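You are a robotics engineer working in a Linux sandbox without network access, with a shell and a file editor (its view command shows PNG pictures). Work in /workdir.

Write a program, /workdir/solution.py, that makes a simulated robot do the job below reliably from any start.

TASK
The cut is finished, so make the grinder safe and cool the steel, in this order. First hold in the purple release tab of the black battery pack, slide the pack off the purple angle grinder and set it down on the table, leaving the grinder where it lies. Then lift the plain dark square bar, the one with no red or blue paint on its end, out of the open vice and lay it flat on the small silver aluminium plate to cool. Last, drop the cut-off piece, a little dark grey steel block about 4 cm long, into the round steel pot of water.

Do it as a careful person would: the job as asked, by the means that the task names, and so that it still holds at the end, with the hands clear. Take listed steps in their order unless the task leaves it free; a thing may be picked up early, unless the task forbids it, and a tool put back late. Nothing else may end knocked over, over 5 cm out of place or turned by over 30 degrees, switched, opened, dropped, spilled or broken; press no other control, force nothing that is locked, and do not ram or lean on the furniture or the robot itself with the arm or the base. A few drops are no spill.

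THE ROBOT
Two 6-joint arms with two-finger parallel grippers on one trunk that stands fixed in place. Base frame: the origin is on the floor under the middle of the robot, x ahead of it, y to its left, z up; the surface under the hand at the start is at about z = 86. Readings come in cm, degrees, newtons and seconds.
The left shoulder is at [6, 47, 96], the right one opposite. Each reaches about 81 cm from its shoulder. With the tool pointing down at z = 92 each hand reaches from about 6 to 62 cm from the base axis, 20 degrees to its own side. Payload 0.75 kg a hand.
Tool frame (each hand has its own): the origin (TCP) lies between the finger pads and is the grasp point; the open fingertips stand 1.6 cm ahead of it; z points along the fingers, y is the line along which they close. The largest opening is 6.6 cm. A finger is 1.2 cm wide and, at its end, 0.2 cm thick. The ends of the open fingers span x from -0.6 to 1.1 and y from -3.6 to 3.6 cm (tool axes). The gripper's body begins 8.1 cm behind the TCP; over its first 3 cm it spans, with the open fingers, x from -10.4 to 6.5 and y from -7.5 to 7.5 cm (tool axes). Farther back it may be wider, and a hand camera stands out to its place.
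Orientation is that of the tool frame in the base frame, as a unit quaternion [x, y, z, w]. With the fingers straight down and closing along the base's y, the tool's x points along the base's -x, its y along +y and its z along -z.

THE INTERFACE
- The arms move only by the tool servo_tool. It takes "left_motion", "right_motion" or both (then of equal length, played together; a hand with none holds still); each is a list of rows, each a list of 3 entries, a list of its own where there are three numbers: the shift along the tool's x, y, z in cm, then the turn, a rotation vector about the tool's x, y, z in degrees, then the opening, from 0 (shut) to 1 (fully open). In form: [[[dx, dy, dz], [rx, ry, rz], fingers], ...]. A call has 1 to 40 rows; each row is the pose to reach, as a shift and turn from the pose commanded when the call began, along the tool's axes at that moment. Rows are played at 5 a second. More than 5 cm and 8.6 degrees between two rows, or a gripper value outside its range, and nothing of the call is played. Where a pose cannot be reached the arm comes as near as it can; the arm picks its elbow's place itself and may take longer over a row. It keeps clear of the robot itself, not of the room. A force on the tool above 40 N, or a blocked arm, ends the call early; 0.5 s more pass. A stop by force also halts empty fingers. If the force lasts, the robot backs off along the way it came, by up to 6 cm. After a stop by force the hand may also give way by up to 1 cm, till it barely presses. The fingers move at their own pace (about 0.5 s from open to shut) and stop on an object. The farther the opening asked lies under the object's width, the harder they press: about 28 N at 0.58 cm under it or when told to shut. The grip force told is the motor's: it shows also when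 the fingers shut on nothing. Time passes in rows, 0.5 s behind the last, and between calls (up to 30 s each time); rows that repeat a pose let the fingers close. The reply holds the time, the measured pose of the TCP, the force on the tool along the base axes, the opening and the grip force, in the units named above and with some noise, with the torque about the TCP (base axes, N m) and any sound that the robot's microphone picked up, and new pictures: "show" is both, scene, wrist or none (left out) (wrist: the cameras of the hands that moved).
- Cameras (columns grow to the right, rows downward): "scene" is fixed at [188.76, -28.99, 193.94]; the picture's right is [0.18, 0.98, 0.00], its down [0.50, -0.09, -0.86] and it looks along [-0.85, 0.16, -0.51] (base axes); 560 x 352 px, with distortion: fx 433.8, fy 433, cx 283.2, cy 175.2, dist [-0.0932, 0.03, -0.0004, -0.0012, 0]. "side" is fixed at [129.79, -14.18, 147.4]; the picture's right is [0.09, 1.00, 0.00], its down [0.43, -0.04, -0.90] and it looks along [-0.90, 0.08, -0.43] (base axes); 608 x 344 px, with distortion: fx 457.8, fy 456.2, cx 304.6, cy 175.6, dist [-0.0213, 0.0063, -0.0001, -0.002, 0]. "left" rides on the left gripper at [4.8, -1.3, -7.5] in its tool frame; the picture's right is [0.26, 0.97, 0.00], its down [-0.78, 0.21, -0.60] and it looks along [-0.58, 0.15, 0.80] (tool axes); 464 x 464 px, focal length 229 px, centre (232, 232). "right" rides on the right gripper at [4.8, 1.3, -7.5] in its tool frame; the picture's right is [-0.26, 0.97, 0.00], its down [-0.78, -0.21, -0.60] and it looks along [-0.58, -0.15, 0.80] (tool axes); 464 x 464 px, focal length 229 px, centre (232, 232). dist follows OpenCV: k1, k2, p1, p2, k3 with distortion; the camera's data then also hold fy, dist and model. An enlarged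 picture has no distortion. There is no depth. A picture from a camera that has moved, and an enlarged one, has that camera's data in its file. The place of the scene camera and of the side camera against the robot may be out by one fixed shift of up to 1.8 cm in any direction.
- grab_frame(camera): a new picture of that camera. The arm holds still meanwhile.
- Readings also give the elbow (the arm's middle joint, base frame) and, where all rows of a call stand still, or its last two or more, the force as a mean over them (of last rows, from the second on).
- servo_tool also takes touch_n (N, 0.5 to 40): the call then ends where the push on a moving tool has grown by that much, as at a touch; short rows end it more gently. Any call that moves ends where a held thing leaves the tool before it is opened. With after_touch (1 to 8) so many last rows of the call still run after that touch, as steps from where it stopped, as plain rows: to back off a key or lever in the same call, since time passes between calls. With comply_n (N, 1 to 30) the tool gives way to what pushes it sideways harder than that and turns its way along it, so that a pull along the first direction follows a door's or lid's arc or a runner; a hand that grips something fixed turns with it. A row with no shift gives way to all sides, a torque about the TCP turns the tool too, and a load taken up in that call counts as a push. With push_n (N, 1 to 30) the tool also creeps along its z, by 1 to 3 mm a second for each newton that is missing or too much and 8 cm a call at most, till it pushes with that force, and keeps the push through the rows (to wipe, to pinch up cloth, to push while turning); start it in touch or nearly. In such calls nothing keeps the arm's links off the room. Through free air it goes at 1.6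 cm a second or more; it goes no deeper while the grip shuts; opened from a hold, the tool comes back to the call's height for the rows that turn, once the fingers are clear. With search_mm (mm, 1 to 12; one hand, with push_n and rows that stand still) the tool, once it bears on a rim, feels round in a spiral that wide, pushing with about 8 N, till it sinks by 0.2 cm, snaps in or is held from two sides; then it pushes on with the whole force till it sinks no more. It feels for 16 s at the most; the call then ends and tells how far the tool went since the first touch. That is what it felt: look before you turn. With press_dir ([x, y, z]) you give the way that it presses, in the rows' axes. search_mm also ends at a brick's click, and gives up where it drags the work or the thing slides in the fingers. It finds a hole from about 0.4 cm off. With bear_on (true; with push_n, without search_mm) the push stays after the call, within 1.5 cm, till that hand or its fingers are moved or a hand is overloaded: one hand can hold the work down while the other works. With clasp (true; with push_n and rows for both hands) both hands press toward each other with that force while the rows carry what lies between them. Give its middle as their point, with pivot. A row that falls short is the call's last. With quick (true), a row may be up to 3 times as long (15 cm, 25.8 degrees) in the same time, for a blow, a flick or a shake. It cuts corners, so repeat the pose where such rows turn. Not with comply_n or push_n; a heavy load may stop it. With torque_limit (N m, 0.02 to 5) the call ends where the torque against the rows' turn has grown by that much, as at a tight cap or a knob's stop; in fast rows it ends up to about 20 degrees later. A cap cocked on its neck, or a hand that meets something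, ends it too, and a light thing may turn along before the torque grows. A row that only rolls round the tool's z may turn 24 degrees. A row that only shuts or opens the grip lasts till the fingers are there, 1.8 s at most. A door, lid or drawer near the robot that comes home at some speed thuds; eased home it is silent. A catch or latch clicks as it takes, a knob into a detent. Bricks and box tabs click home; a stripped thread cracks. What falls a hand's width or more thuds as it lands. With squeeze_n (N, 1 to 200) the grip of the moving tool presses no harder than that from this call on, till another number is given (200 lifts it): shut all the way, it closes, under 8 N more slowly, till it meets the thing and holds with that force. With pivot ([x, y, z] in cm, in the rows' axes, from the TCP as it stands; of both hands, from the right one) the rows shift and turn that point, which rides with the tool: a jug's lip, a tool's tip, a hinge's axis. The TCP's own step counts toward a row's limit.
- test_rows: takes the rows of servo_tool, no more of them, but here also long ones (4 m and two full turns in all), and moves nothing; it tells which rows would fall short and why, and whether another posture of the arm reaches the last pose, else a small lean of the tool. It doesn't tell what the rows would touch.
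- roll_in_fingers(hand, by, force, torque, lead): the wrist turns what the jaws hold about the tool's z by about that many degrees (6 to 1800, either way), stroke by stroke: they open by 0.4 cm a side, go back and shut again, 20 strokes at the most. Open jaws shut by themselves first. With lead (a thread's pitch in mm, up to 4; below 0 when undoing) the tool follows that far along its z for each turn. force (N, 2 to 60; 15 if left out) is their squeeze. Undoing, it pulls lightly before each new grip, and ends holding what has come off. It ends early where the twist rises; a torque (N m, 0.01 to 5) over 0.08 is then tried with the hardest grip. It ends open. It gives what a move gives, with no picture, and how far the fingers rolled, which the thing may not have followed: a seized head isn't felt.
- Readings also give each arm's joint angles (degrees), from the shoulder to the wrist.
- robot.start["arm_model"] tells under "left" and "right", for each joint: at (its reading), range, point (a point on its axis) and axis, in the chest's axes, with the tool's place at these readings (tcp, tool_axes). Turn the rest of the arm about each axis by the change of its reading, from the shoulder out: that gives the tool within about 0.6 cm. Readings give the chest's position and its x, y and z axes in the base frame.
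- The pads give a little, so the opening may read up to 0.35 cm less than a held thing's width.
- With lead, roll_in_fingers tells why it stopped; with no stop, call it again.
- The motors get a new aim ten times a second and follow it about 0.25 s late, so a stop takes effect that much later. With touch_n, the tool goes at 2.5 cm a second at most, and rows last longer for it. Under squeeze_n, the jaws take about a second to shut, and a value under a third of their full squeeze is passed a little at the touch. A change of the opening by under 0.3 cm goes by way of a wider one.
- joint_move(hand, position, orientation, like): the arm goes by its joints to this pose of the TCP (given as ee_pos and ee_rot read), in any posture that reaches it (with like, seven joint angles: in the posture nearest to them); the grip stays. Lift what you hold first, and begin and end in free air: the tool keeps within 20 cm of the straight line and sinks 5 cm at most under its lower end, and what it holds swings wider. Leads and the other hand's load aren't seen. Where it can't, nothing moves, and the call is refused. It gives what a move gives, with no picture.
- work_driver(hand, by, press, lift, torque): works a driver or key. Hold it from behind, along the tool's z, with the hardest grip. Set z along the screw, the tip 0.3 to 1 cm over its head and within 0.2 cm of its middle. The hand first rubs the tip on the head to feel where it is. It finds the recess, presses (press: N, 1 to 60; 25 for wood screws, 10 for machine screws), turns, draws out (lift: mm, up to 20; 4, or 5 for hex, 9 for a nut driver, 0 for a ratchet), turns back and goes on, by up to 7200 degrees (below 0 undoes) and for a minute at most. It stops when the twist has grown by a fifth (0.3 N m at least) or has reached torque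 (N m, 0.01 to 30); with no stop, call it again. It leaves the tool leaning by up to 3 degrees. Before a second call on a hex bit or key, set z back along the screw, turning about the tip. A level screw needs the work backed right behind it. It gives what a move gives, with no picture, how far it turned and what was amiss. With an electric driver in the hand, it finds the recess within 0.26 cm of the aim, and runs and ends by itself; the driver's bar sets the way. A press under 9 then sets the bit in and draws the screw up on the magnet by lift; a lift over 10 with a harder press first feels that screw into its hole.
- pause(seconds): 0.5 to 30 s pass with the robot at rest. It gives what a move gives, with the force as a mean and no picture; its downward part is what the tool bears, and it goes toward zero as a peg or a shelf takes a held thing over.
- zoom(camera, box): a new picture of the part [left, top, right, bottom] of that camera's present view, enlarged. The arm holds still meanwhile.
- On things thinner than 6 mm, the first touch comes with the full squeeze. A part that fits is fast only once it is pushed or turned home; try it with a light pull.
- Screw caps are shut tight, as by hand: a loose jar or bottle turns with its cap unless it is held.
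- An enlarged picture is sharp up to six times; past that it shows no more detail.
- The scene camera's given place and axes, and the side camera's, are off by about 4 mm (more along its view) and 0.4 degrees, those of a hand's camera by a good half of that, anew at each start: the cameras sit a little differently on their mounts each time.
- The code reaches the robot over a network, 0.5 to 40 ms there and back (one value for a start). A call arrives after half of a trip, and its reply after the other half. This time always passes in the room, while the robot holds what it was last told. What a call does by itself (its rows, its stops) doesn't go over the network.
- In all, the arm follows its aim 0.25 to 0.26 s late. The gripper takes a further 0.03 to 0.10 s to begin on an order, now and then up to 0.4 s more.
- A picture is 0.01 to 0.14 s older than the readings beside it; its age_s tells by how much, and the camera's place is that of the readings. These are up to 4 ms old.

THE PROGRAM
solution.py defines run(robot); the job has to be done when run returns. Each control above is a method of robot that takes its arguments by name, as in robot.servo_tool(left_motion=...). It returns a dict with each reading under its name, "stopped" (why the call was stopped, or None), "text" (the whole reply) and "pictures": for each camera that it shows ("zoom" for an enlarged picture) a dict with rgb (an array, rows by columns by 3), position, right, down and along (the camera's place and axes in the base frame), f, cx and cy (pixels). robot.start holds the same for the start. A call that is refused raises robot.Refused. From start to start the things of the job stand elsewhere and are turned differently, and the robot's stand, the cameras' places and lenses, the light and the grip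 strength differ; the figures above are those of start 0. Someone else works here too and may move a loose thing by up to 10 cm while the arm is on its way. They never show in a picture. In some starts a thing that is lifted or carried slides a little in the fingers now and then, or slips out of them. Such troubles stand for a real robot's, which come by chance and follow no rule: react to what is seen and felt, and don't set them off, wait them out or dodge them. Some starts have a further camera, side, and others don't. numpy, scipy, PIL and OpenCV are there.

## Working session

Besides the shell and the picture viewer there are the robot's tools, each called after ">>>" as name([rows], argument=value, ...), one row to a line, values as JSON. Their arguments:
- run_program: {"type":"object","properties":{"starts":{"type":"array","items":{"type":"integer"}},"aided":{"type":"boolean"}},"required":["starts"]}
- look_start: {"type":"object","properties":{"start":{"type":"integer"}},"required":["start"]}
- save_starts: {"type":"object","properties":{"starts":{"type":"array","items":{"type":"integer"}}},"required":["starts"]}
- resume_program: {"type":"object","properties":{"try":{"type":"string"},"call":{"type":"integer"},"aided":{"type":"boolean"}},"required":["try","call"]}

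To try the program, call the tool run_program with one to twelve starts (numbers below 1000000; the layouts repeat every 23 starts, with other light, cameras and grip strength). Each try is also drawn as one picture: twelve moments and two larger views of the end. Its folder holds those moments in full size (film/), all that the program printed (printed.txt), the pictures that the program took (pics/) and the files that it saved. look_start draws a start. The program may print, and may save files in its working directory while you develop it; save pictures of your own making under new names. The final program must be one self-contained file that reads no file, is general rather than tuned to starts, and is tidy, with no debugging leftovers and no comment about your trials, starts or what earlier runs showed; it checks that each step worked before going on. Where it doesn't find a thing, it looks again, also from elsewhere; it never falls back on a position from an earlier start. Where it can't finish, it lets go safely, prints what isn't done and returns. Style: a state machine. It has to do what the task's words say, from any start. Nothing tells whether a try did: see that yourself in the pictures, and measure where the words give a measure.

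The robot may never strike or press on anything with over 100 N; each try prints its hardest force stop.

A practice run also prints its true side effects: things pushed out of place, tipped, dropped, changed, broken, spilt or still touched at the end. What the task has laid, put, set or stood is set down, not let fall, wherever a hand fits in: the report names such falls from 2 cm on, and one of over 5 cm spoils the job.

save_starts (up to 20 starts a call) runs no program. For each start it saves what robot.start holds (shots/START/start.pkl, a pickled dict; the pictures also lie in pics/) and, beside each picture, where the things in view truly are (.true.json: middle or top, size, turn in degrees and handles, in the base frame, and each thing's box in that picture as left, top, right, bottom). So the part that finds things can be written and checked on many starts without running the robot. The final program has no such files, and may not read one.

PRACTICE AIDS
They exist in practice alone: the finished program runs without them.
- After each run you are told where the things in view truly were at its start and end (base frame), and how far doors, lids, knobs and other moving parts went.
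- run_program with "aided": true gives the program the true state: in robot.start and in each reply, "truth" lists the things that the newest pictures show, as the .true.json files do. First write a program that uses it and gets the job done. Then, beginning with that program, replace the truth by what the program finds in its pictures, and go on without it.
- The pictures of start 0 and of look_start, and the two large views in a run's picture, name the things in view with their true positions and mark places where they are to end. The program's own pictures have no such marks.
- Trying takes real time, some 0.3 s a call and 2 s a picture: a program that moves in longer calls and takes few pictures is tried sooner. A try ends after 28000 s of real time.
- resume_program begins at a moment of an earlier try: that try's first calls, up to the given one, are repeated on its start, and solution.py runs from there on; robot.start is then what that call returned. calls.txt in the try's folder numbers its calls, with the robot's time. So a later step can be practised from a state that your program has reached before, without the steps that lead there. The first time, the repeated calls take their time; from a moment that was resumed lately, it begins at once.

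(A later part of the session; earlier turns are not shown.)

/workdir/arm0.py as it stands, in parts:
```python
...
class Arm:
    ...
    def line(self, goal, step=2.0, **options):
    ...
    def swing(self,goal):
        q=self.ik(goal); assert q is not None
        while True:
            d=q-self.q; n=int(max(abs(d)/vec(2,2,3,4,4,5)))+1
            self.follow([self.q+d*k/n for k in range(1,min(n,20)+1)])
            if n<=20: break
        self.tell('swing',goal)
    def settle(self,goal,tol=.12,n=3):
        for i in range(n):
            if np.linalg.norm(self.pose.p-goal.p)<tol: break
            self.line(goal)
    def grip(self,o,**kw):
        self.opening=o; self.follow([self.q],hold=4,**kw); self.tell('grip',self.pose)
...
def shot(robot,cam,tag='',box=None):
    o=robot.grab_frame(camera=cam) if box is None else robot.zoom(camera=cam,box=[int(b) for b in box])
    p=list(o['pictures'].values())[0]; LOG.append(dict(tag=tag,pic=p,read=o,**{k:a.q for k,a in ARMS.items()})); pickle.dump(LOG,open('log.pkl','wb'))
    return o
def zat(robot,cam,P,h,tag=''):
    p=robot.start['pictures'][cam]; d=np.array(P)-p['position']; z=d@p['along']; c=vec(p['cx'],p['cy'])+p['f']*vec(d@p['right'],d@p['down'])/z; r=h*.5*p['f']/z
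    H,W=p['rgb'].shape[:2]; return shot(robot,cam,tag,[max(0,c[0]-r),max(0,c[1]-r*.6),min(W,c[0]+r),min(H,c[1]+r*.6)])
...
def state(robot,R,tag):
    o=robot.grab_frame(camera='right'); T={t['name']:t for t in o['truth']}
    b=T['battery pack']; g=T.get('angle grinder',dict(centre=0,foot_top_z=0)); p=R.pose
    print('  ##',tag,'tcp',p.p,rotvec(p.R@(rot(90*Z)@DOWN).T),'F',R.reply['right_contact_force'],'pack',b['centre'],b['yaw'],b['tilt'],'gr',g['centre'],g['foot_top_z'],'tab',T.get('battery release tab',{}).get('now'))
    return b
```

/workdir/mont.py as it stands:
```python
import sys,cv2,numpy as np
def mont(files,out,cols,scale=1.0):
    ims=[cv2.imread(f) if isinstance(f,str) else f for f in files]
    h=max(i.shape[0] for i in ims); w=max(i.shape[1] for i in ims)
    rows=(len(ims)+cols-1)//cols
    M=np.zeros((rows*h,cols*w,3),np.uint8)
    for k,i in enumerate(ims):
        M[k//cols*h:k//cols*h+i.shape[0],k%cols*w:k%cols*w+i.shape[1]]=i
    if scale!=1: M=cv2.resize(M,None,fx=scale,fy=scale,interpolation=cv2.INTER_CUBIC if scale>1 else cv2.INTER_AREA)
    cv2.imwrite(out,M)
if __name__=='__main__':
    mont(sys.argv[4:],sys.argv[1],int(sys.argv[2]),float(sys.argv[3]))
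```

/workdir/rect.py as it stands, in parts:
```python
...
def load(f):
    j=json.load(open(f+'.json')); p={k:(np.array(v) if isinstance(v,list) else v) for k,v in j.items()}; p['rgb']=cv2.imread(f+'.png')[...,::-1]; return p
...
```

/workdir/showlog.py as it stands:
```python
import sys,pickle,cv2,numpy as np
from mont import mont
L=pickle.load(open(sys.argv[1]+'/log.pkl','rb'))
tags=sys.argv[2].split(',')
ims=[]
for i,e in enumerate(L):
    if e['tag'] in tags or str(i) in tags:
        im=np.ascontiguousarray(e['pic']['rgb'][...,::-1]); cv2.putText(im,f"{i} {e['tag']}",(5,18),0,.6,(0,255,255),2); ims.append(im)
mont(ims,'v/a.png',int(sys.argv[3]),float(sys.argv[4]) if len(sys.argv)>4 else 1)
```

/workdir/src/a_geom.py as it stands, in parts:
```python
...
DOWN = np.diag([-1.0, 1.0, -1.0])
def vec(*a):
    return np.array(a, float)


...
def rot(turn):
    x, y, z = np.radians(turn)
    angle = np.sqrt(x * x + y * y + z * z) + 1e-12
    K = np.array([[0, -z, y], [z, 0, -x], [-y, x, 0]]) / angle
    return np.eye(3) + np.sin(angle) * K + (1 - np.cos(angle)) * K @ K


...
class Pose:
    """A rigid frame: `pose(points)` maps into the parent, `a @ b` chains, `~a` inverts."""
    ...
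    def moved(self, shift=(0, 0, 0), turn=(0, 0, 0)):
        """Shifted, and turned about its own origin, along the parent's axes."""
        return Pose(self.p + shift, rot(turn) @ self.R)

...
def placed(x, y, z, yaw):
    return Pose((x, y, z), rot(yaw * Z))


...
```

>>> run_program(starts=[0], aided=true)

```text
start 0: the program ran to its end; ended at 40 s after 37 calls; force stops 0; side effects: none; picture: runs/011_start0/film.png
truly, at the start (base frame, cm): angle grinder middle [52.4, -34.7, 90.8], turned 0.0 degrees; square steel bar middle [47.6, -7.5, 95.1], turned 90.0 degrees; aluminium coupon middle [39.6, 24.0, 86.2], turned 44.0 degrees; steel sample middle [34.1, 8.0, 86.6], turned -49.0 degrees; quench pot middle [33.0, -10.0, 92.5], turned 90.0 degrees; battery release tab middle [35.5, -30.5, 96.2], turned to -0.0 degrees (shut 0.0, open 14.0); battery pack middle [38.3, -30.5, 92.1], turned 0.0 degrees; ear defenders middle [40.0, 60.0, 90.1], turned 90.0 degrees; vice jaw middle [54.0, -10.0, 92.5], slid to 3.0 (shut 0.0, open 3.2); cut-off disc middle [65.4, -30.5, 94.3], turned to 0.0 degrees (shut 0.0, open 360.0); vice screw handle middle [65.0, -10.0, 91.6], turned to 2700.0 degrees (shut 0.0, open 2880.0)
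truly, at the end (base frame, cm): angle grinder middle [51.5, -34.8, 90.8], turned 0.0 degrees; square steel bar middle [47.6, -7.5, 95.1], turned 90.0 degrees; aluminium coupon middle [39.6, 24.0, 86.2], turned 44.0 degrees; steel sample middle [34.1, 8.0, 86.6], turned -49.0 degrees; quench pot middle [33.0, -10.0, 92.5], turned 90.0 degrees; battery release tab middle [34.7, -30.4, 96.2], turned to -0.0 degrees (shut 0.0, open 14.0); battery pack middle [37.5, -30.5, 92.1], turned 0.0 degrees; grinder switch middle [53.8, -34.0, 89.6], slid to 0.0 (shut 0.0, open 1.2); vice jaw middle [54.0, -10.0, 92.5], slid to 3.0 (shut 0.0, open 3.2); cut-off disc middle [64.6, -30.6, 94.3], turned to 0.0 degrees (shut 0.0, open 360.0); ear defenders middle [40.0, 60.0, 90.1], turned 90.0 degrees; vice screw handle middle [65.0, -10.0, 91.6], turned to 2700.0 degrees (shut 0.0, open 2880.0)
truly, parts that move: battery release tab turns from 0 (shut) to 14 (open) degrees: -0 at the start, -0 to 14 on the way, -0 at the end; vice jaw slides from 0 (shut) to 32 (open) mm: 30 at the start, 30 to 30 on the way, 30 at the end; cut-off disc turns from 0 (shut) to 360 (open) degrees: 0 at the start, 0 to 0 on the way, 0 at the end; vice screw handle turns from 0 (shut) to 2880 (open) degrees: 2700 at the start, 2700 to 2700 on the way, 2700 at the end; grinder switch slides from 0 (shut) to 12 (open) mm: 0 at the start, 0 to 0 on the way, 0 at the end
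 100.15] err [ 0.04 -0.06 -0.06] [-0.13 -0.   -0.23] F [-11.3, -6.4, -4.3] w 6.61 0.0 None []
line right [ 38.02 -30.5   97.15] err [-0.08  0.1  -0.02] [-0.04  0.27  0.13] F [3.7, 1.0, 7.4] w 6.61 0.0 None []
grip right [ 38.08 -30.44  97.03] err [0. 0. 0.] [0. 0. 0.] F [7.4, 0.5, 9.6] w 5.29 27.9 None ['heard:click']
  ## shut tcp [ 38.08 -30.44  97.03] [ 0.05 -0.13  0.15] F [7.4, 0.5, 9.6] pack [38.2, -30.5, 92.1] 0.0 0 gr [52.3, -34.7, 90.8] [86.0, 95.6] tab 13.9
jerk right [ 38.02 -30.5   97.15] err [-0.27 -0.14  0.56] [-0.95  1.6   0.28] F [-13.3, -9.0, -19.8] w 5.29 27.9 None []
  ## 2 tcp [ 37.75 -30.64  97.71] [-0.95  1.6   0.28] F [-13.3, -9.0, -19.8] pack [37.8, -30.7, 92.8] 0.0 1 gr [51.9, -34.9, 91.1] [86.0, 96.3] tab 14.0
line right [ 38.02 -30.5   97.35] err [-0.01  0.22  0.15] [ 0.16  0.71 -0.58] F [14.2, 8.1, -8.3] w 5.3 28.0 None []
  ## down tcp [ 38.01 -30.28  97.5 ] [ 0.16  0.71 -0.58] F [14.2, 8.1, -8.3] pack [38.1, -30.3, 92.5] -1.0 1 gr [52.1, -34.7, 91.0] [85.9, 96.1] tab 14.0
jerk right [ 38.02 -30.5   97.15] err [0.07 0.01 2.04] [-0.51  1.82 -0.53] F [4.6, 3.2, -28.0] w 5.34 28.4 None []
  ## 3 tcp [ 38.09 -30.49  99.19] [-0.51  1.82 -0.53] F [4.6, 3.2, -28.0] pack [37.9, -30.6, 94.2] 0.0 4 gr [51.9, -34.8, 91.8] [85.9, 97.8] tab 12.6
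line right [ 38.02 -30.5   97.35] err [0.13 0.31 1.13] [ 0.57 -1.1  -0.55] F [15.9, 10.3, -7.5] w 5.34 28.0 None []
  ## down tcp [ 38.15 -30.19  98.48] [ 0.57 -1.1  -0.55] F [15.9, 10.3, -7.5] pack [38.1, -30.3, 93.3] -1.0 2 gr [52.1, -34.7, 91.4] [85.9, 96.9] tab 14.0
jerk right [ 38.02 -30.5   97.15] err [-0.01  0.02  7.09] [ 1.4  -3.15 -0.14] F [2.3, 1.8, -7.5] w 0.0 21.0 None []
  ## 5 tcp [ 38.01 -30.48 104.24] [ 1.4  -3.15 -0.14] F [2.3, 1.8, -7.5] pack [37.5, -30.5, 92.1] 0.0 0 gr [51.5, -34.8, 90.8] [86.0, 95.6] tab -0.0
line right [ 38.02 -30.5   97.35] err [-0.01 -0.02  6.96] [ 1.36 -3.29 -0.13] F [4.9, 1.7, 2.7] w 0.0 20.3 stopped in row 1 (right hand): the held thing left the tool; the commanded pose is now the measured one ['stopped in row 1 (right hand):the held thing left the tool; the commanded pose is now the measured one']
  ## down tcp [ 38.01 -30.52 104.31] [ 1.36 -3.29 -0.13] F [4.9, 1.7, 2.7] pack [37.5, -30.5, 92.1] 0.0 0 gr [51.5, -34.8, 90.8] [86.0, 95.6] tab -0.0
grip right [ 38.   -30.49 104.31] err [0. 0. 0.] [0. 0. 0.] F [1.6, -0.1, 1.5] w 6.61 0.1 None []
line right [ 38.02 -30.5  100.15] err [-0.02  0.1   0.59] [ 0.5  -0.58  0.01] F [-0.1, 0.8, 5.5] w 6.61 0.0 None []
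```

```bash
cd /workdir && python3 - <<'E'
import pickle,cv2,numpy as np
from mont import mont
L=pickle.load(open('runs/011_start0/log.pkl','rb'))
ims=[np.ascontiguousarray(e['pic']['rgb'][...,::-1]) for e in L if e['tag'] in('rz','z')]
ims=[(255*(i/255.)**.55).astype('u1') for i in ims]
mont(ims,'v/a.png',4,1)
E
```

```text
(no output)
```

View /workdir/v/a.png

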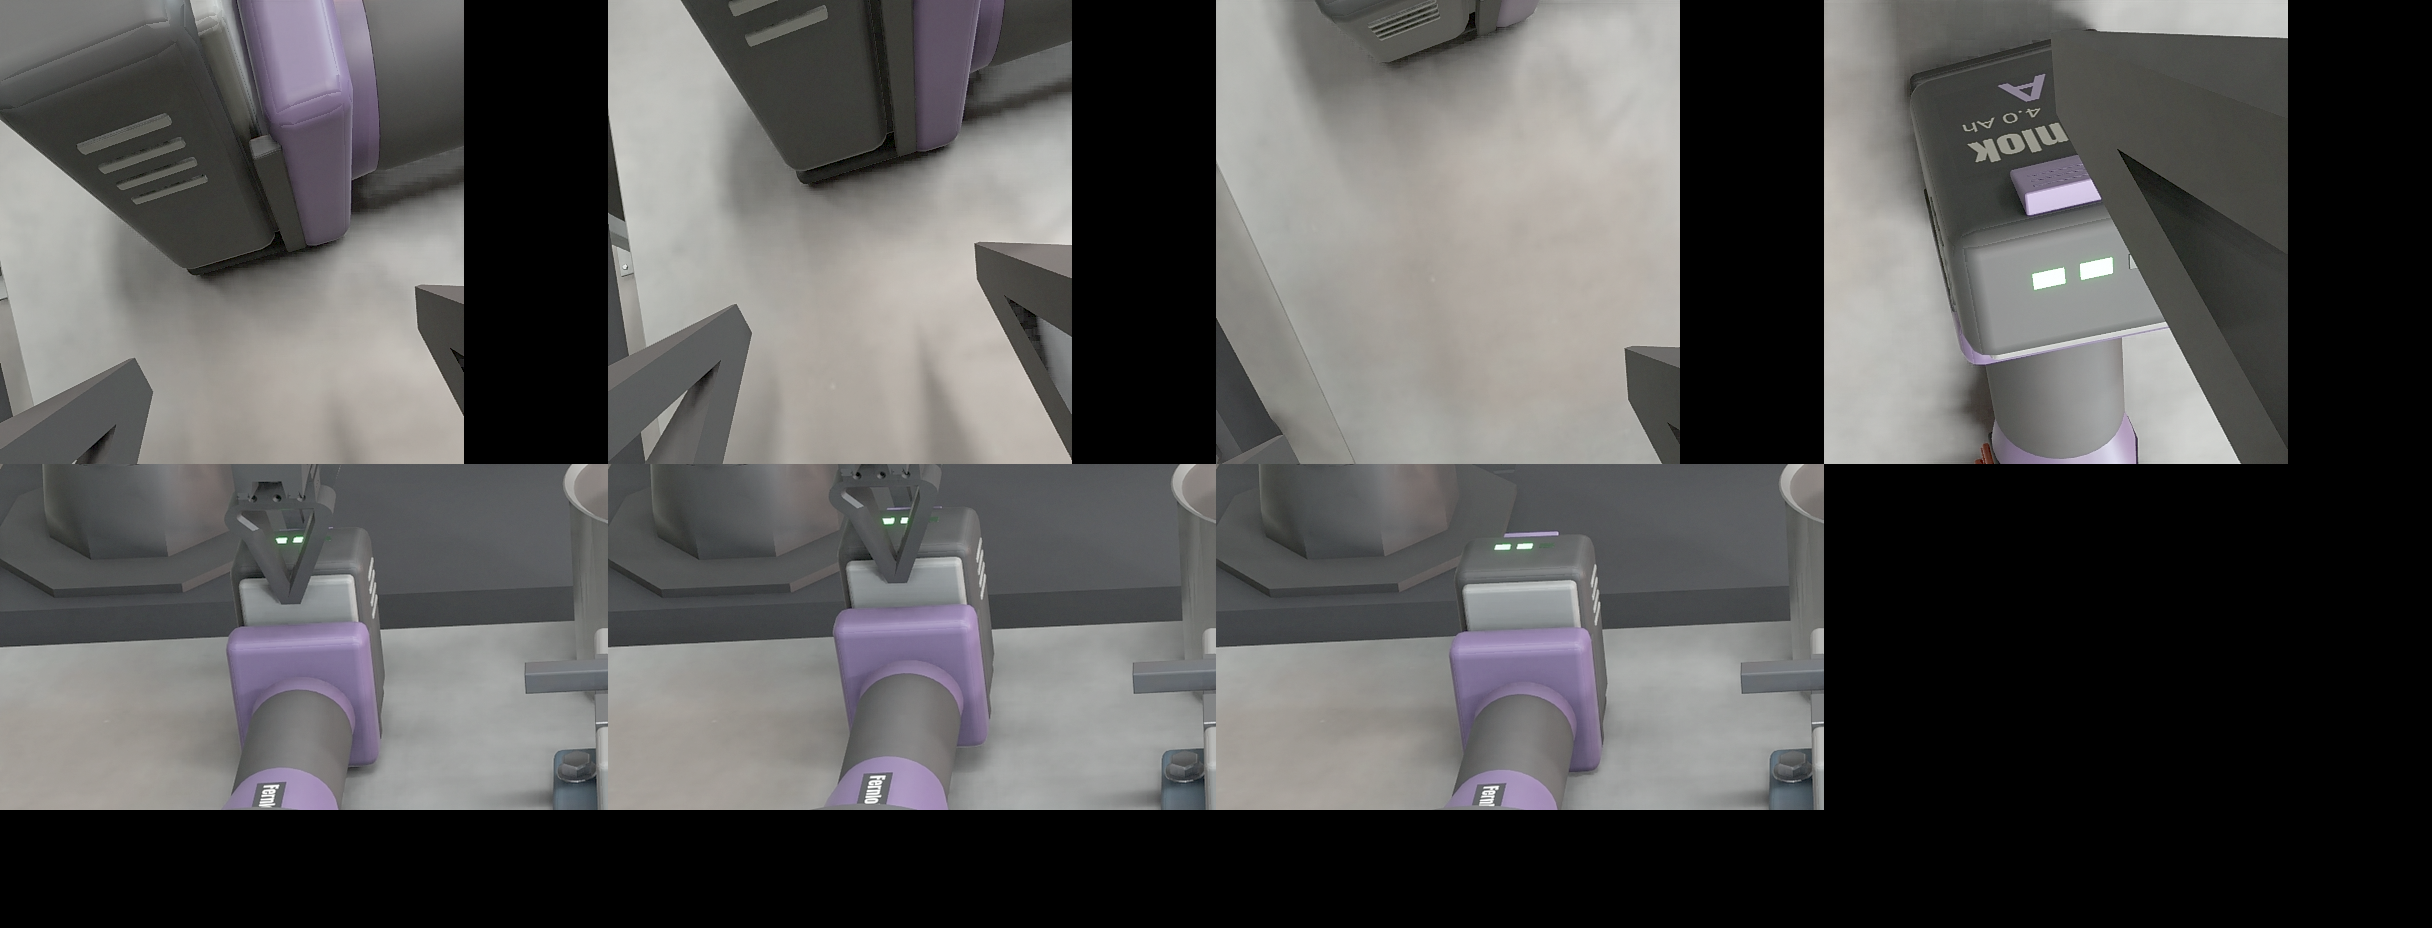

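```bash
cd /workdir && cat > e8.py <<'E'
def run(robot):
    R=Arm(robot,'right'); R.offset=vec(-2.16, -0.05, -0.36, 4.38, 0.92, -1.59)
    L=Arm(robot,'left'); L.offset=vec(-0.28, -0.19, 0.15, 1.02, -0.39, -0.63)
    bat=vec(38.3,-15.5,92.15); yaw=0
    R.swing(Pose([32,-30,112],DOWN)); R.swing(Pose(bat+[0,0,12],rot(-90*Z)@DOWN))
    G=placed(*bat,yaw)@Pose([-.28,0,4.9],rot(-90*Z)@DOWN)
    U=G@Pose((0,0,-3))
    R.line(U); R.settle(U); R.line(G,step=.7); R.settle(G,.15,2)
    R.grip(0); state(robot,R,'shut')
    Rl=rot(-60*Z)@rot(-58*Y)@DOWN@rot(180*Z)
    if Rl[2,0]>0: Rl=Rl@rot(180*Z)
    print(Rl)
    H=Pose([51,-15.0,92.2],Rl)@Pose((0,0,-1.6))
    L.opening=0
    L.swing(H.moved((-3,12,16))); L.line(H.moved((0,0,6))); zat(robot,'side',bat+[8,4,6],40,'z'); L.line(H.moved((0,0,1)),step=.7); 
    L.line(H.moved((0,0,-2.5)),step=.5);  zat(robot,'side',bat+[8,4,6],40,'z'); zat(robot,'scene',bat+[8,4,6],40,'z'); state(robot,R,'held')
    for dz in(.5,1,1.5,2,2.5,3,4,5,6,7,8,9,10):
        R.line(G.moved((0,0,dz)),step=.3); state(robot,R,dz)
        if dz in(3,6,9): zat(robot,'side',bat+[8,4,6],40,'z')
        if R.width<4: break
E
cat src/a_geom.py arm0.py e8.py > solution.py
```

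```text
(no output)
```

>>> run_program(starts=[20], aided=true)

```text
start 20: the program ran to its end; ended at 55 s after 47 calls; force stops 0; side effects: angle grinder is still touched; battery a is still touched; battery a release is still touched; picture: runs/012_start20/film.png
truly, at the start (base frame, cm): angle grinder middle [52.4, -19.7, 90.8], turned 0.0 degrees; square steel bar middle [47.6, 7.5, 95.1], turned 90.0 degrees; aluminium coupon middle [43.6, 31.0, 86.2], turned 127.0 degrees; steel sample middle [35.4, 15.7, 86.6], turned -70.0 degrees; quench pot middle [33.0, 5.0, 92.5], turned 90.0 degrees; vice jaw middle [54.0, 5.0, 92.5], slid to 3.0 (shut 0.0, open 3.2); battery pack middle [38.3, -15.5, 92.1], turned 0.0 degrees
truly, at the end (base frame, cm): angle grinder middle [52.3, -20.0, 90.8], turned 1.0 degrees; square steel bar middle [47.6, 7.5, 95.1], turned 90.0 degrees; aluminium coupon middle [43.6, 31.0, 86.2], turned 127.0 degrees; steel sample middle [35.4, 15.7, 86.6], turned -70.0 degrees; quench pot middle [33.0, 5.0, 92.5], turned 90.0 degrees; battery release tab middle [35.6, -15.5, 106.5], turned to 14.0 degrees (shut 0.0, open 14.0); battery pack middle [38.1, -15.5, 102.5], turned 1.0 degrees; grinder switch middle [54.5, -19.2, 89.6], slid to -0.0 (shut 0.0, open 1.2); cut-off disc middle [65.2, -15.6, 94.3], turned to 0.0 degrees (shut 0.0, open 360.0); vice jaw middle [54.0, 5.0, 92.5], slid to 3.0 (shut 0.0, open 3.2); vice screw handle middle [65.0, 5.0, 91.6], turned to 2700.0 degrees (shut 0.0, open 2880.0); thin steel bar middle [70.0, 23.0, 86.4], turned 180.0 degrees
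truly, parts that move: vice jaw slides from 0 (shut) to 32 (open) mm: 30 at the start, 30 to 30 on the way, 30 at the end; grinder switch slides from 0 (shut) to 12 (open) mm: 0 at the start, 0 to 0 on the way, -0 at the end; cut-off disc turns from 0 (shut) to 360 (open) degrees: 0 at the start, 0 to 0 on the way, 0 at the end; vice screw handle turns from 0 (shut) to 2880 (open) degrees: 2700 at the start, 2700 to 2700 on the way, 2700 at the end; battery release tab turns from 0 (shut) to 14 (open) degrees: 14 at the start, 14 to 14 on the way, 14 at the end
ine right [ 38.02 -15.5   99.55] err [-0.23  0.17  0.04] [0.08 0.42 0.34] F [-3.7, 0.8, -17.2] w 5.27 31.7 None []
  ## 2.5 tcp [ 37.79 -15.33  99.59] [  -0.66    0.12 -179.66] F [-3.7, 0.8, -17.2] pack [37.7, -15.3, 94.7] 1.0 1 gr [52.3, -20.0, 90.8] [86.0, 95.6] tab 14.0
line right [ 38.02 -15.5  100.05] err [-0.23  0.07  0.04] [-0.2   0.42  0.37] F [-4.1, 0.4, -16.6] w 5.27 32.2 None []
  ## 3 tcp [ 37.79 -15.43 100.09] [  -0.66   -0.32 -179.63] F [-4.1, 0.4, -16.6] pack [37.7, -15.4, 95.2] 1.0 1 gr [52.3, -20.0, 90.8] [86.0, 95.6] tab 14.0
line right [ 38.02 -15.5  101.05] err [-0.19 -0.05 -0.1 ] [-0.42  0.5   0.28] F [-6.3, -0.7, -18.8] w 5.27 31.7 None []
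  ## 4 tcp [ 37.83 -15.55 100.95] [  -0.78   -0.65 -179.72] F [-6.3, -0.7, -18.8] pack [37.7, -15.5, 96.0] 1.0 1 gr [52.3, -20.0, 90.8] [86.0, 95.6] tab 14.0
line right [ 38.02 -15.5  102.05] err [-0.2  -0.06 -0.  ] [-0.35  0.42  0.28] F [-8.6, -2.2, -18.9] w 5.27 31.5 None []
  ## 5 tcp [ 37.82 -15.56 102.05] [  -0.67   -0.54 -179.72] F [-8.6, -2.2, -18.9] pack [37.7, -15.5, 97.2] 1.0 1 gr [52.3, -20.0, 90.8] [86.0, 95.6] tab 14.0
line right [ 38.02 -15.5  103.05] err [-0.21 -0.07  0.07] [-0.28  0.35  0.08] F [-7.9, 0.8, -16.0] w 5.27 32.1 None []
  ## 6 tcp [ 37.81 -15.57 103.12] [  -0.55   -0.43 -179.92] F [-7.9, 0.8, -16.0] pack [37.7, -15.6, 98.2] 1.0 0 gr [52.3, -20.0, 90.8] [86.0, 95.6] tab 14.0
line right [ 38.02 -15.5  104.05] err [ 0.24 -0.27  0.17] [ 0.   -0.21 -0.62] F [-12.1, -6.9, -13.8] w 5.27 31.6 None []
  ## 7 tcp [ 38.26 -15.77 104.22] [ -0.34  -0.   179.38] F [-12.1, -6.9, -13.8] pack [38.2, -15.8, 99.3] 0.0 0 gr [52.3, -20.0, 90.8] [86.0, 95.6] tab 14.0
line right [ 38.02 -15.5  105.05] err [ 0.41 -0.36  0.32] [ 0.07 -0.71 -0.85] F [-14.6, -15.2, -18.3] w 5.27 31.8 None []
  ## 8 tcp [ 38.43 -15.86 105.37] [ -1.11  -0.11 179.14] F [-14.6, -15.2, -18.3] pack [38.4, -15.9, 100.4] 0.0 1 gr [52.3, -20.0, 90.8] [86.0, 95.6] tab 14.0
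line right [ 38.02 -15.5  106.05] err [ 0.23 -0.1   0.57] [ 0.28 -0.92 -0.47] F [-15.8, -17.9, -17.7] w 5.27 31.5 None []
  ## 9 tcp [ 38.25 -15.6  106.62] [ -1.44  -0.44 179.52] F [-15.8, -17.9, -17.7] pack [38.2, -15.6, 101.8] 0.0 1 gr [52.3, -20.0, 90.8] [86.0, 95.6] tab 14.0
line right [ 38.02 -15.5  107.05] err [0.14 0.06 0.4 ] [ 0.63 -0.58  0.19] F [-15.6, -17.2, -16.7] w 5.27 32.0 None []
  ## 10 tcp [ 38.16 -15.44 107.45] [   0.91    0.99 -179.8 ] F [-15.6, -17.2, -16.7] pack [38.1, -15.5, 102.5] 1.0 1 gr [52.3, -20.0, 90.8] [86.0, 95.6] tab 14.0
```

```bash
cd /workdir && cut -c1-230 runs/012_start20/printed.txt | head -48; python3 showlog.py runs/012_start20 z 3 1
```

```text
swing right [ 32. -30. 112.] err [ 0.1   0.06 -0.07] [0.26 0.25 0.35] F [-5.9, -4.4, -3.4] w 6.58 0.1 None []
swing right [ 38.3  -15.5  104.15] err [ 0.07  0.11 -0.56] [-0.56  0.5   0.08] F [-12.9, -13.8, -6.8] w 6.58 0.0 None []
line right [ 38.02 -15.5  100.05] err [ 0.07  0.2  -0.54] [ 0.01  0.35 -0.35] F [15.2, 15.7, 4.5] w 6.58 0.0 None []
line right [ 38.02 -15.5  100.05] err [-0.    0.03 -0.07] [0.01 0.07 0.07] F [0.0, 1.5, -7.1] w 6.58 0.2 None []
line right [ 38.02 -15.5   97.05] err [0.1  0.12 0.18] [ 0.21 -0.15  0.07] F [1.4, 3.8, 6.6] w 6.58 0.1 None []
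line right [ 38.02 -15.5   97.05] err [0.07 0.05 0.02] [ 0.08 -0.14 -0.22] F [4.8, 5.7, 4.9] w 6.58 0.1 None []
grip right [ 38.3  -15.56  97.07] err [0. 0. 0.] [0. 0. 0.] F [3.1, 1.6, 2.8] w 5.27 31.8 None ['heard:click']
  ## shut tcp [ 38.3  -15.56  97.07] [ -0.67  -0.12 179.82] F [3.1, 1.6, 2.8] pack [38.2, -15.6, 92.1] 0.0 0 gr [52.3, -19.7, 90.8] [86.0, 95.6] tab 14.0
[[-0.26  0.87  0.42]
 [ 0.46  0.5  -0.73]
 [-0.85  0.   -0.53]]
swing left [ 47.32  -1.82 109.05] err [ 0.02 -0.1  -0.63] [ 0.55  0.6  -0.16] F [-1.3, -0.7, 5.2] w 0.0 24.5 None []
line left [ 50.32 -13.82  99.05] err [ 0.19 -0.1  -0.88] [0.37 0.18 0.09] F [0.8, 0.9, 3.8] w 0.0 24.5 None []
line left [ 50.32 -13.82  94.05] err [ 0.13 -0.26  2.96] [-3.77  0.93  1.49] F [14.7, -16.0, 15.1] w 0.0 25.1 None []
line left [ 50.32 -13.82  90.55] err [ 0.48 -0.13  2.99] [-1.48 -3.65 -0.65] F [10.3, -10.5, 25.0] w 0.0 25.3 None []
  ## held tcp [ 38.3  -15.56  97.07] [ -0.67  -0.12 179.82] F [3.1, 1.6, 2.8] pack [38.2, -15.6, 92.1] 0.0 0 gr [52.3, -19.8, 90.8] [86.0, 95.6] tab 14.0
line right [ 38.02 -15.5   97.55] err [ 0.27 -0.34 -0.48] [-0.42 -0.06 -0.26] F [-3.4, -9.3, -22.0] w 5.27 32.2 None []
  ## 0.5 tcp [ 38.29 -15.84  97.07] [ -0.1    0.65 179.74] F [-3.4, -9.3, -22.0] pack [38.2, -15.9, 92.2] 1.0 0 gr [52.3, -19.9, 90.8] [86.0, 95.6] tab 14.0
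line right [ 38.02 -15.5   98.05] err [-0.16 -0.33 -0.59] [-1.12  0.92 -0.9 ] F [-1.7, -6.2, -15.8] w 5.27 32.3 None ['heard:pop']
  ## 1 tcp [ 37.86 -15.83  97.46] [  1.44   1.76 179.09] F [-1.7, -6.2, -15.8] pack [37.7, -15.9, 92.6] 0.0 1 gr [52.3, -20.0, 90.8] [86.0, 95.6] tab 14.0
line right [ 38.02 -15.5   98.55] err [-0.43  0.5  -0.1 ] [0.22 0.84 0.88] F [2.4, 0.8, -13.7] w 5.27 31.4 None []
  ## 1.5 tcp [ 37.59 -15.    98.45] [  -1.31    0.34 -179.12] F [2.4, 0.8, -13.7] pack [37.4, -14.9, 93.5] 2.0 1 gr [52.3, -20.0, 90.8] [86.0, 95.6] tab 14.0
line right [ 38.02 -15.5   99.05] err [-0.21  0.35  0.05] [0.43 0.2  0.52] F [1.2, 2.5, -14.7] w 5.27 31.4 None []
  ## 2 tcp [ 37.81 -15.15  99.1 ] [  -0.32    0.67 -179.47] F [1.2, 2.5, -14.7] pack [37.7, -15.1, 94.2] 2.0 1 gr [52.3, -20.0, 90.8] [86.0, 95.6] tab 14.0
line right [ 38.02 -15.5   99.55] err [-0.23  0.17  0.04] [0.08 0.42 0.34] F [-3.7, 0.8, -17.2] w 5.27 31.7 None []
  ## 2.5 tcp [ 37.79 -15.33  99.59] [  -0.66    0.12 -179.66] F [-3.7, 0.8, -17.2] pack [37.7, -15.3, 94.7] 1.0 1 gr [52.3, -20.0, 90.8] [86.0, 95.6] tab 14.0
line right [ 38.02 -15.5  100.05] err [-0.23  0.07  0.04] [-0.2   0.42  0.37] F [-4.1, 0.4, -16.6] w 5.27 32.2 None []
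  ## 3 tcp [ 37.79 -15.43 100.09] [  -0.66   -0.32 -179.63] F [-4.1, 0.4, -16.6] pack [37.7, -15.4, 95.2] 1.0 1 gr [52.3, -20.0, 90.8] [86.0, 95.6] tab 14.0
line right [ 38.02 -15.5  101.05] err [-0.19 -0.05 -0.1 ] [-0.42  0.5   0.28] F [-6.3, -0.7, -18.8] w 5.27 31.7 None []
  ## 4 tcp [ 37.83 -15.55 100.95] [  -0.78   -0.65 -179.72] F [-6.3, -0.7, -18.8] pack [37.7, -15.5, 96.0] 1.0 1 gr [52.3, -20.0, 90.8] [86.0, 95.6] tab 14.0
line right [ 38.02 -15.5  102.05] err [-0.2  -0.06 -0.  ] [-0.35  0.42  0.28] F [-8.6, -2.2, -18.9] w 5.27 31.5 None []
  ## 5 tcp [ 37.82 -15.56 102.05] [  -0.67   -0.54 -179.72] F [-8.6, -2.2, -18.9] pack [37.7, -15.5, 97.2] 1.0 1 gr [52.3, -20.0, 90.8] [86.0, 95.6] tab 14.0
line right [ 38.02 -15.5  103.05] err [-0.21 -0.07  0.07] [-0.28  0.35  0.08] F [-7.9, 0.8, -16.0] w 5.27 32.1 None []
  ## 6 tcp [ 37.81 -15.57 103.12] [  -0.55   -0.43 -179.92] F [-7.9, 0.8, -16.0] pack [37.7, -15.6, 98.2] 1.0 0 gr [52.3, -20.0, 90.8] [86.0, 95.6] tab 14.0
line right [ 38.02 -15.5  104.05] err [ 0.24 -0.27  0.17] [ 0.   -0.21 -0.62] F [-12.1, -6.9, -13.8] w 5.27 31.6 None []
  ## 7 tcp [ 38.26 -15.77 104.22] [ -0.34  -0.   179.38] F [-12.1, -6.9, -13.8] pack [38.2, -15.8, 99.3] 0.0 0 gr [52.3, -20.0, 90.8] [86.0, 95.6] tab 14.0
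line right [ 38.02 -15.5  105.05] err [ 0.41 -0.36  0.32] [ 0.07 -0.71 -0.85] F [-14.6, -15.2, -18.3] w 5.27 31.8 None []
  ## 8 tcp [ 38.43 -15.86 105.37] [ -1.11  -0.11 179.14] F [-14.6, -15.2, -18.3] pack [38.4, -15.9, 100.4] 0.0 1 gr [52.3, -20.0, 90.8] [86.0, 95.6] tab 14.0
line right [ 38.02 -15.5  106.05] err [ 0.23 -0.1   0.57] [ 0.28 -0.92 -0.47] F [-15.8, -17.9, -17.7] w 5.27 31.5 None []
  ## 9 tcp [ 38.25 -15.6  106.62] [ -1.44  -0.44 179.52] F [-15.8, -17.9, -17.7] pack [38.2, -15.6, 101.8] 0.0 1 gr [52.3, -20.0, 90.8] [86.0, 95.6] tab 14.0
line right [ 38.02 -15.5  107.05] err [0.14 0.06 0.4 ] [ 0.63 -0.58  0.19] F [-15.6, -17.2, -16.7] w 5.27 32.0 None []
  ## 10 tcp [ 38.16 -15.44 107.45] [   0.91    0.99 -179.8 ] F [-15.6, -17.2, -16.7] pack [38.1, -15.5, 102.5] 1.0 1 gr [52.3, -20.0, 90.8] [86.0, 95.6] tab 14.0
```

View /workdir/v/a.png

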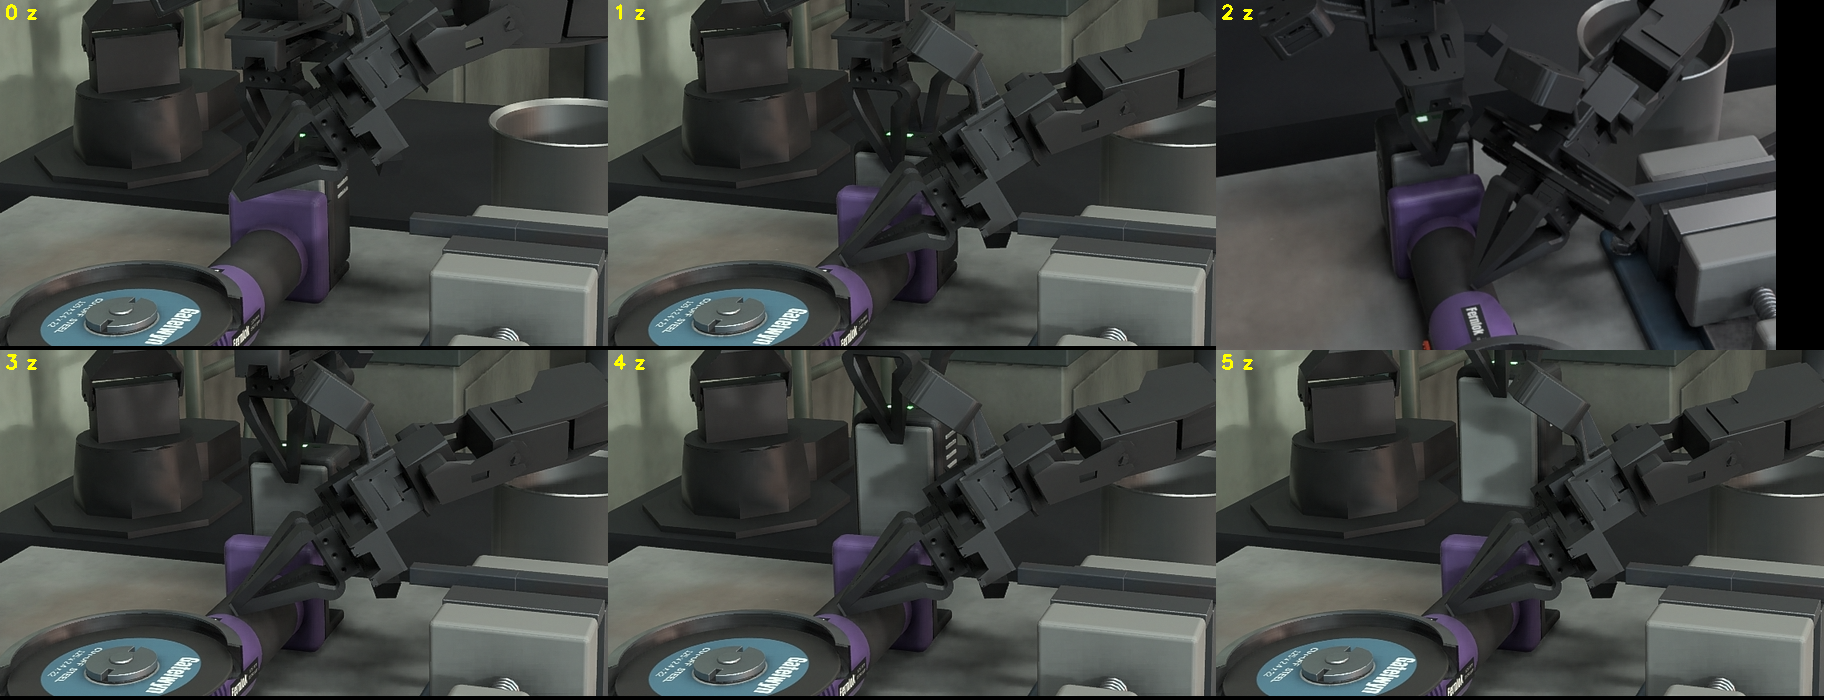

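```bash
cd /workdir && cat > e9.py <<'E'
def run(robot):
    R=Arm(robot,'right'); R.offset=vec(1.22,-.24,.42,-1.96,-.9,-1.87)
    bat=vec(38.3,-30.5,92.15); yaw=0
    R.swing(Pose(bat+[0,0,12],rot(90*Z)@DOWN))
    lean=12
    Rm=rot(lean*Y)@rot(90*Z)@DOWN
    # middle of the two fingertips
    tip=bat+[-.2,0,2.85]
    G=Pose(tip,Rm)@Pose((0,0,-1.6))
    U=G@Pose((0,0,-3.5))
    R.line(U); R.settle(U); R.line(G,step=.5); state(robot,R,'at'); shot(robot,'right','r'); zat(robot,'side',bat+[3,0,3],12,'z')
    D=G.moved((0,0,-1.2)); R.line(D,step=.4); state(robot,R,'pressed');  zat(robot,'side',bat+[3,0,3],12,'z')
    R.opening=0; R.line(D); R.line(D); state(robot,R,'shut'); shot(robot,'right','r'); zat(robot,'side',bat+[3,0,3],12,'z')
    C=Pose(bat+[2.7,0,2.27])
    for t in (3,6,9,12):
        g=C.moved((0,0,-.8),t*Y)@~C@G
        r=R.line(g); state(robot,R,t); print(r['right_wrist_torque']); zat(robot,'side',bat+[3,0,3],12,'z')
        if 'pop' in r.get('heard',''): break
    for dz in (1,2,3):
        R.line(G.moved((0,0,dz)),step=.3); state(robot,R,dz)
E
cat src/a_geom.py arm0.py e9.py > solution.py
```

```text
(no output)
```

>>> run_program(starts=[0], aided=true)

```text
start 0: the program ran to its end; ended at 28 s after 35 calls; force stops 5, the hardest at 41 N; side effects: battery a is still touched; picture: runs/013_start0/film.png
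truly, at the start (base frame, cm): angle grinder middle [52.4, -34.7, 90.8], turned 0.0 degrees; square steel bar middle [47.6, -7.5, 95.1], turned 90.0 degrees; aluminium coupon middle [39.6, 24.0, 86.2], turned 44.0 degrees; steel sample middle [34.1, 8.0, 86.6], turned -49.0 degrees; quench pot middle [33.0, -10.0, 92.5], turned 90.0 degrees; battery release tab middle [35.5, -30.5, 96.2], turned to -0.0 degrees (shut 0.0, open 14.0); battery pack middle [38.3, -30.5, 92.1], turned 0.0 degrees; ear defenders middle [40.0, 60.0, 90.1], turned 90.0 degrees; vice jaw middle [54.0, -10.0, 92.5], slid to 3.0 (shut 0.0, open 3.2); cut-off disc middle [65.4, -30.5, 94.3], turned to 0.0 degrees (shut 0.0, open 360.0); vice screw handle middle [65.0, -10.0, 91.6], turned to 2700.0 degrees (shut 0.0, open 2880.0)
truly, at the end (base frame, cm): angle grinder middle [52.2, -35.0, 90.8], turned 1.0 degrees; square steel bar middle [47.6, -7.5, 95.1], turned 90.0 degrees; aluminium coupon middle [39.6, 24.0, 86.2], turned 44.0 degrees; steel sample middle [34.1, 8.0, 86.6], turned -49.0 degrees; quench pot middle [33.0, -10.0, 92.5], turned 90.0 degrees; battery release tab middle [35.2, -31.0, 96.2], turned to -0.0 degrees (shut 0.0, open 14.0); battery pack middle [38.0, -31.0, 92.2], turned 1.0 degrees; vice jaw middle [54.0, -10.0, 92.5], slid to 3.0 (shut 0.0, open 3.2); cut-off disc middle [65.1, -30.6, 94.3], turned to 0.0 degrees (shut 0.0, open 360.0); ear defenders middle [40.0, 60.0, 90.1], turned 90.0 degrees; vice screw handle middle [65.0, -10.0, 91.6], turned to 2700.0 degrees (shut 0.0, open 2880.0)
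truly, parts that move: battery release tab turns from 0 (shut) to 14 (open) degrees: -0 at the start, -0 to 2.4 on the way, -0 at the end; vice jaw slides from 0 (shut) to 32 (open) mm: 30 at the start, 30 to 30 on the way, 30 at the end; cut-off disc turns from 0 (shut) to 360 (open) degrees: 0 at the start, 0 to 0 on the way, 0 at the end; vice screw handle turns from 0 (shut) to 2880 (open) degrees: 2700 at the start, 2700 to 2700 on the way, 2700 at the end
15 0.15 2.19] [ 1.49 -2.26 -0.02] F [-21.4, -8.3, 14.3] w 5.32 27.9 None ['stops so far:4, the hardest at 41 N']
  ## 3 tcp [ 38.69 -30.35  98.09] [ 1.48 12.74  0.18] F [-21.4, -8.3, 14.3] pack [38.4, -30.5, 92.1] 0.0 0 gr [52.5, -34.7, 90.8] [86.0, 95.6] tab -0.0
[-0.04, -0.88, -0.05]
line right [ 38.67 -30.5   96.02] err [0.08 0.16 1.9 ] [ 1.18 -2.41  0.07] F [-0.4, -0.4, 1.1] w 5.41 27.8 stopped in row 4 (right hand): the force on the tool passed its limit at 40 N (the readings are from after the stop); the commanded pose is now the measured one ['stops so far:5, the hardest at 41 N', 'stopped in row 4 (right hand):the force on the tool passed its limit at 40 N (the readings are from after the stop); the commanded pose is now the measured one']
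  ## 6 tcp [ 38.75 -30.34  97.92] [ 1.16 15.59  0.25] F [-0.4, -0.4, 1.1] pack [38.4, -30.5, 92.1] 0.0 0 gr [52.5, -34.7, 90.8] [86.0, 95.6] tab -0.0
[0.16, -0.6, -0.06]
line right [ 38.8  -30.5   96.14] err [0.08 0.13 1.71] [ 1.15 -2.04 -0.13] F [-17.7, -6.8, 10.0] w 5.5 28.0 None ['stops so far:5, the hardest at 41 N']
  ## 9 tcp [ 38.88 -30.37  97.85] [ 1.16 18.95  0.08] F [-17.7, -6.8, 10.0] pack [38.4, -30.5, 92.1] 0.0 0 gr [52.5, -34.7, 90.8] [86.0, 95.6] tab -0.0
[-0.09, -1.19, -0.15]
line right [ 38.93 -30.5   96.25] err [0.03 0.2  1.29] [ 0.99 -1.03  0.07] F [-20.3, -8.5, 21.8] w 5.69 28.4 None ['stops so far:5, the hardest at 41 N']
  ## 12 tcp [ 38.96 -30.3   97.54] [ 0.96 22.97  0.27] F [-20.3, -8.5, 21.8] pack [38.4, -30.5, 92.1] 0.0 0 gr [52.5, -34.7, 90.8] [86.0, 95.6] tab -0.0
[-0.15, -0.98, -0.01]
line right [ 38.43 -30.5   97.57] err [0.22 0.17 0.48] [ 0.65 -0.19  0.01] F [11.3, 3.3, 29.1] w 5.33 27.3 None ['stops so far:5, the hardest at 41 N']
  ## 1 tcp [ 38.65 -30.33  98.04] [ 0.65 11.81  0.08] F [11.3, 3.3, 29.1] pack [38.4, -30.5, 92.1] 0.0 0 gr [52.5, -34.7, 90.8] [86.0, 95.6] tab 2.4
line right [ 38.43 -30.5   98.57] err [ 0.2   0.18 -0.54] [ 0.15 -0.39  0.13] F [-2.4, -0.7, 5.0] w 5.31 28.3 None ['stops so far:5, the hardest at 41 N']
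  ## 2 tcp [ 38.63 -30.32  98.03] [ 0.13 11.61  0.15] F [-2.4, -0.7, 5.0] pack [38.4, -30.5, 92.1] 0.0 0 gr [52.5, -34.7, 90.8] [86.0, 95.6] tab 2.4
line right [ 38.43 -30.5   99.57] err [-0.13 -0.2  -1.36] [-1.22  1.48  0.77] F [-14.2, -6.8, -18.2] w 5.31 28.3 None ['stops so far:5, the hardest at 41 N']
  ## 3 tcp [ 38.3  -30.7   98.21] [-1.3  13.48  0.64] F [-14.2, -6.8, -18.2] pack [38.0, -31.0, 92.2] 1.0 0 gr [52.2, -35.0, 90.8] [86.0, 95.7] tab -0.0
```

```bash
cd /workdir && R=$(ls -d runs/* | tail -1); cut -c1-230 $R/printed.txt; python3 showlog.py $R z,r 4 1
```

```text
swing right [ 38.3  -30.5  104.15] err [0.09 0.11 0.25] [ 0.01 -0.27  0.25] F [12.9, 7.8, 5.8] w 6.61 0.0 None []
line right [ 39.16 -30.5   99.99] err [-0.05 -0.1  -0.3 ] [-0.01  0.27  0.06] F [-16.8, -6.0, -6.7] w 6.61 0.1 None []
line right [ 39.16 -30.5   99.99] err [ 0.08 -0.08  0.04] [-0.23 -0.04  0.05] F [-11.7, -5.3, -8.0] w 6.61 0.1 None []
line right [ 39.16 -30.5   99.99] err [0.02 0.03 0.04] [-0.27 -0.04  0.06] F [7.4, 1.6, 0.6] w 6.61 0.1 None []
line right [ 38.43 -30.5   96.57] err [0.33 0.06 1.47] [ 1.12 -2.19  0.22] F [0.1, -1.2, 3.7] w 6.61 0.0 stopped in row 10 (right hand): the force on the tool passed its limit at 40 N (the readings are from after the stop); the co
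  ## at tcp [ 38.76 -30.44  98.04] [1.1  9.81 0.33] F [0.1, -1.2, 3.7] pack [38.3, -30.5, 92.1] 0.0 0 gr [52.4, -34.7, 90.8] [86.0, 95.6] tab -0.0
line right [ 38.43 -30.5   95.37] err [0.31 0.12 2.74] [ 1.47 -3.01  0.24] F [-1.1, 0.1, 1.9] w 6.61 0.0 stopped in row 8 (right hand): the force on the tool passed its limit at 40 N (the readings are from after the stop); the com
  ## pressed tcp [ 38.74 -30.38  98.1 ] [1.44 8.98 0.39] F [-1.1, 0.1, 1.9] pack [38.3, -30.5, 92.1] 0.0 0 gr [52.4, -34.7, 90.8] [86.0, 95.6] tab -0.0
line right [ 38.43 -30.5   95.37] err [0.14 0.11 2.83] [ 1.36 -2.83  0.17] F [-0.1, 0.0, 2.5] w 5.24 28.1 stopped in row 4 (right hand): the force on the tool passed its limit at 40 N (the readings are from after the stop); the co
line right [ 38.43 -30.5   95.37] err [0.14 0.09 2.85] [ 1.68 -2.8  -0.02] F [-0.6, -0.7, 3.1] w 5.24 28.1 stopped in row 4 (right hand): the force on the tool passed its limit at 41 N (the readings are from after the stop); the c
  ## shut tcp [ 38.57 -30.41  98.22] [1.68 9.19 0.16] F [-0.6, -0.7, 3.1] pack [38.3, -30.5, 92.1] 0.0 0 gr [52.5, -34.7, 90.8] [86.0, 95.6] tab 0.1
line right [ 38.55 -30.5   95.9 ] err [0.15 0.15 2.19] [ 1.49 -2.26 -0.02] F [-21.4, -8.3, 14.3] w 5.32 27.9 None ['stops so far:4, the hardest at 41 N']
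  ## 3 tcp [ 38.69 -30.35  98.09] [ 1.48 12.74  0.18] F [-21.4, -8.3, 14.3] pack [38.4, -30.5, 92.1] 0.0 0 gr [52.5, -34.7, 90.8] [86.0, 95.6] tab -0.0
[-0.04, -0.88, -0.05]
line right [ 38.67 -30.5   96.02] err [0.08 0.16 1.9 ] [ 1.18 -2.41  0.07] F [-0.4, -0.4, 1.1] w 5.41 27.8 stopped in row 4 (right hand): the force on the tool passed its limit at 40 N (the readings are from after the stop); the c
  ## 6 tcp [ 38.75 -30.34  97.92] [ 1.16 15.59  0.25] F [-0.4, -0.4, 1.1] pack [38.4, -30.5, 92.1] 0.0 0 gr [52.5, -34.7, 90.8] [86.0, 95.6] tab -0.0
[0.16, -0.6, -0.06]
line right [ 38.8  -30.5   96.14] err [0.08 0.13 1.71] [ 1.15 -2.04 -0.13] F [-17.7, -6.8, 10.0] w 5.5 28.0 None ['stops so far:5, the hardest at 41 N']
  ## 9 tcp [ 38.88 -30.37  97.85] [ 1.16 18.95  0.08] F [-17.7, -6.8, 10.0] pack [38.4, -30.5, 92.1] 0.0 0 gr [52.5, -34.7, 90.8] [86.0, 95.6] tab -0.0
[-0.09, -1.19, -0.15]
line right [ 38.93 -30.5   96.25] err [0.03 0.2  1.29] [ 0.99 -1.03  0.07] F [-20.3, -8.5, 21.8] w 5.69 28.4 None ['stops so far:5, the hardest at 41 N']
  ## 12 tcp [ 38.96 -30.3   97.54] [ 0.96 22.97  0.27] F [-20.3, -8.5, 21.8] pack [38.4, -30.5, 92.1] 0.0 0 gr [52.5, -34.7, 90.8] [86.0, 95.6] tab -0.0
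[-0.15, -0.98, -0.01]
line right [ 38.43 -30.5   97.57] err [0.22 0.17 0.48] [ 0.65 -0.19  0.01] F [11.3, 3.3, 29.1] w 5.33 27.3 None ['stops so far:5, the hardest at 41 N']
  ## 1 tcp [ 38.65 -30.33  98.04] [ 0.65 11.81  0.08] F [11.3, 3.3, 29.1] pack [38.4, -30.5, 92.1] 0.0 0 gr [52.5, -34.7, 90.8] [86.0, 95.6] tab 2.4
line right [ 38.43 -30.5   98.57] err [ 0.2   0.18 -0.54] [ 0.15 -0.39  0.13] F [-2.4, -0.7, 5.0] w 5.31 28.3 None ['stops so far:5, the hardest at 41 N']
  ## 2 tcp [ 38.63 -30.32  98.03] [ 0.13 11.61  0.15] F [-2.4, -0.7, 5.0] pack [38.4, -30.5, 92.1] 0.0 0 gr [52.5, -34.7, 90.8] [86.0, 95.6] tab 2.4
line right [ 38.43 -30.5   99.57] err [-0.13 -0.2  -1.36] [-1.22  1.48  0.77] F [-14.2, -6.8, -18.2] w 5.31 28.3 None ['stops so far:5, the hardest at 41 N']
  ## 3 tcp [ 38.3  -30.7   98.21] [-1.3  13.48  0.64] F [-14.2, -6.8, -18.2] pack [38.0, -31.0, 92.2] 1.0 0 gr [52.2, -35.0, 90.8] [86.0, 95.7] tab -0.0
```

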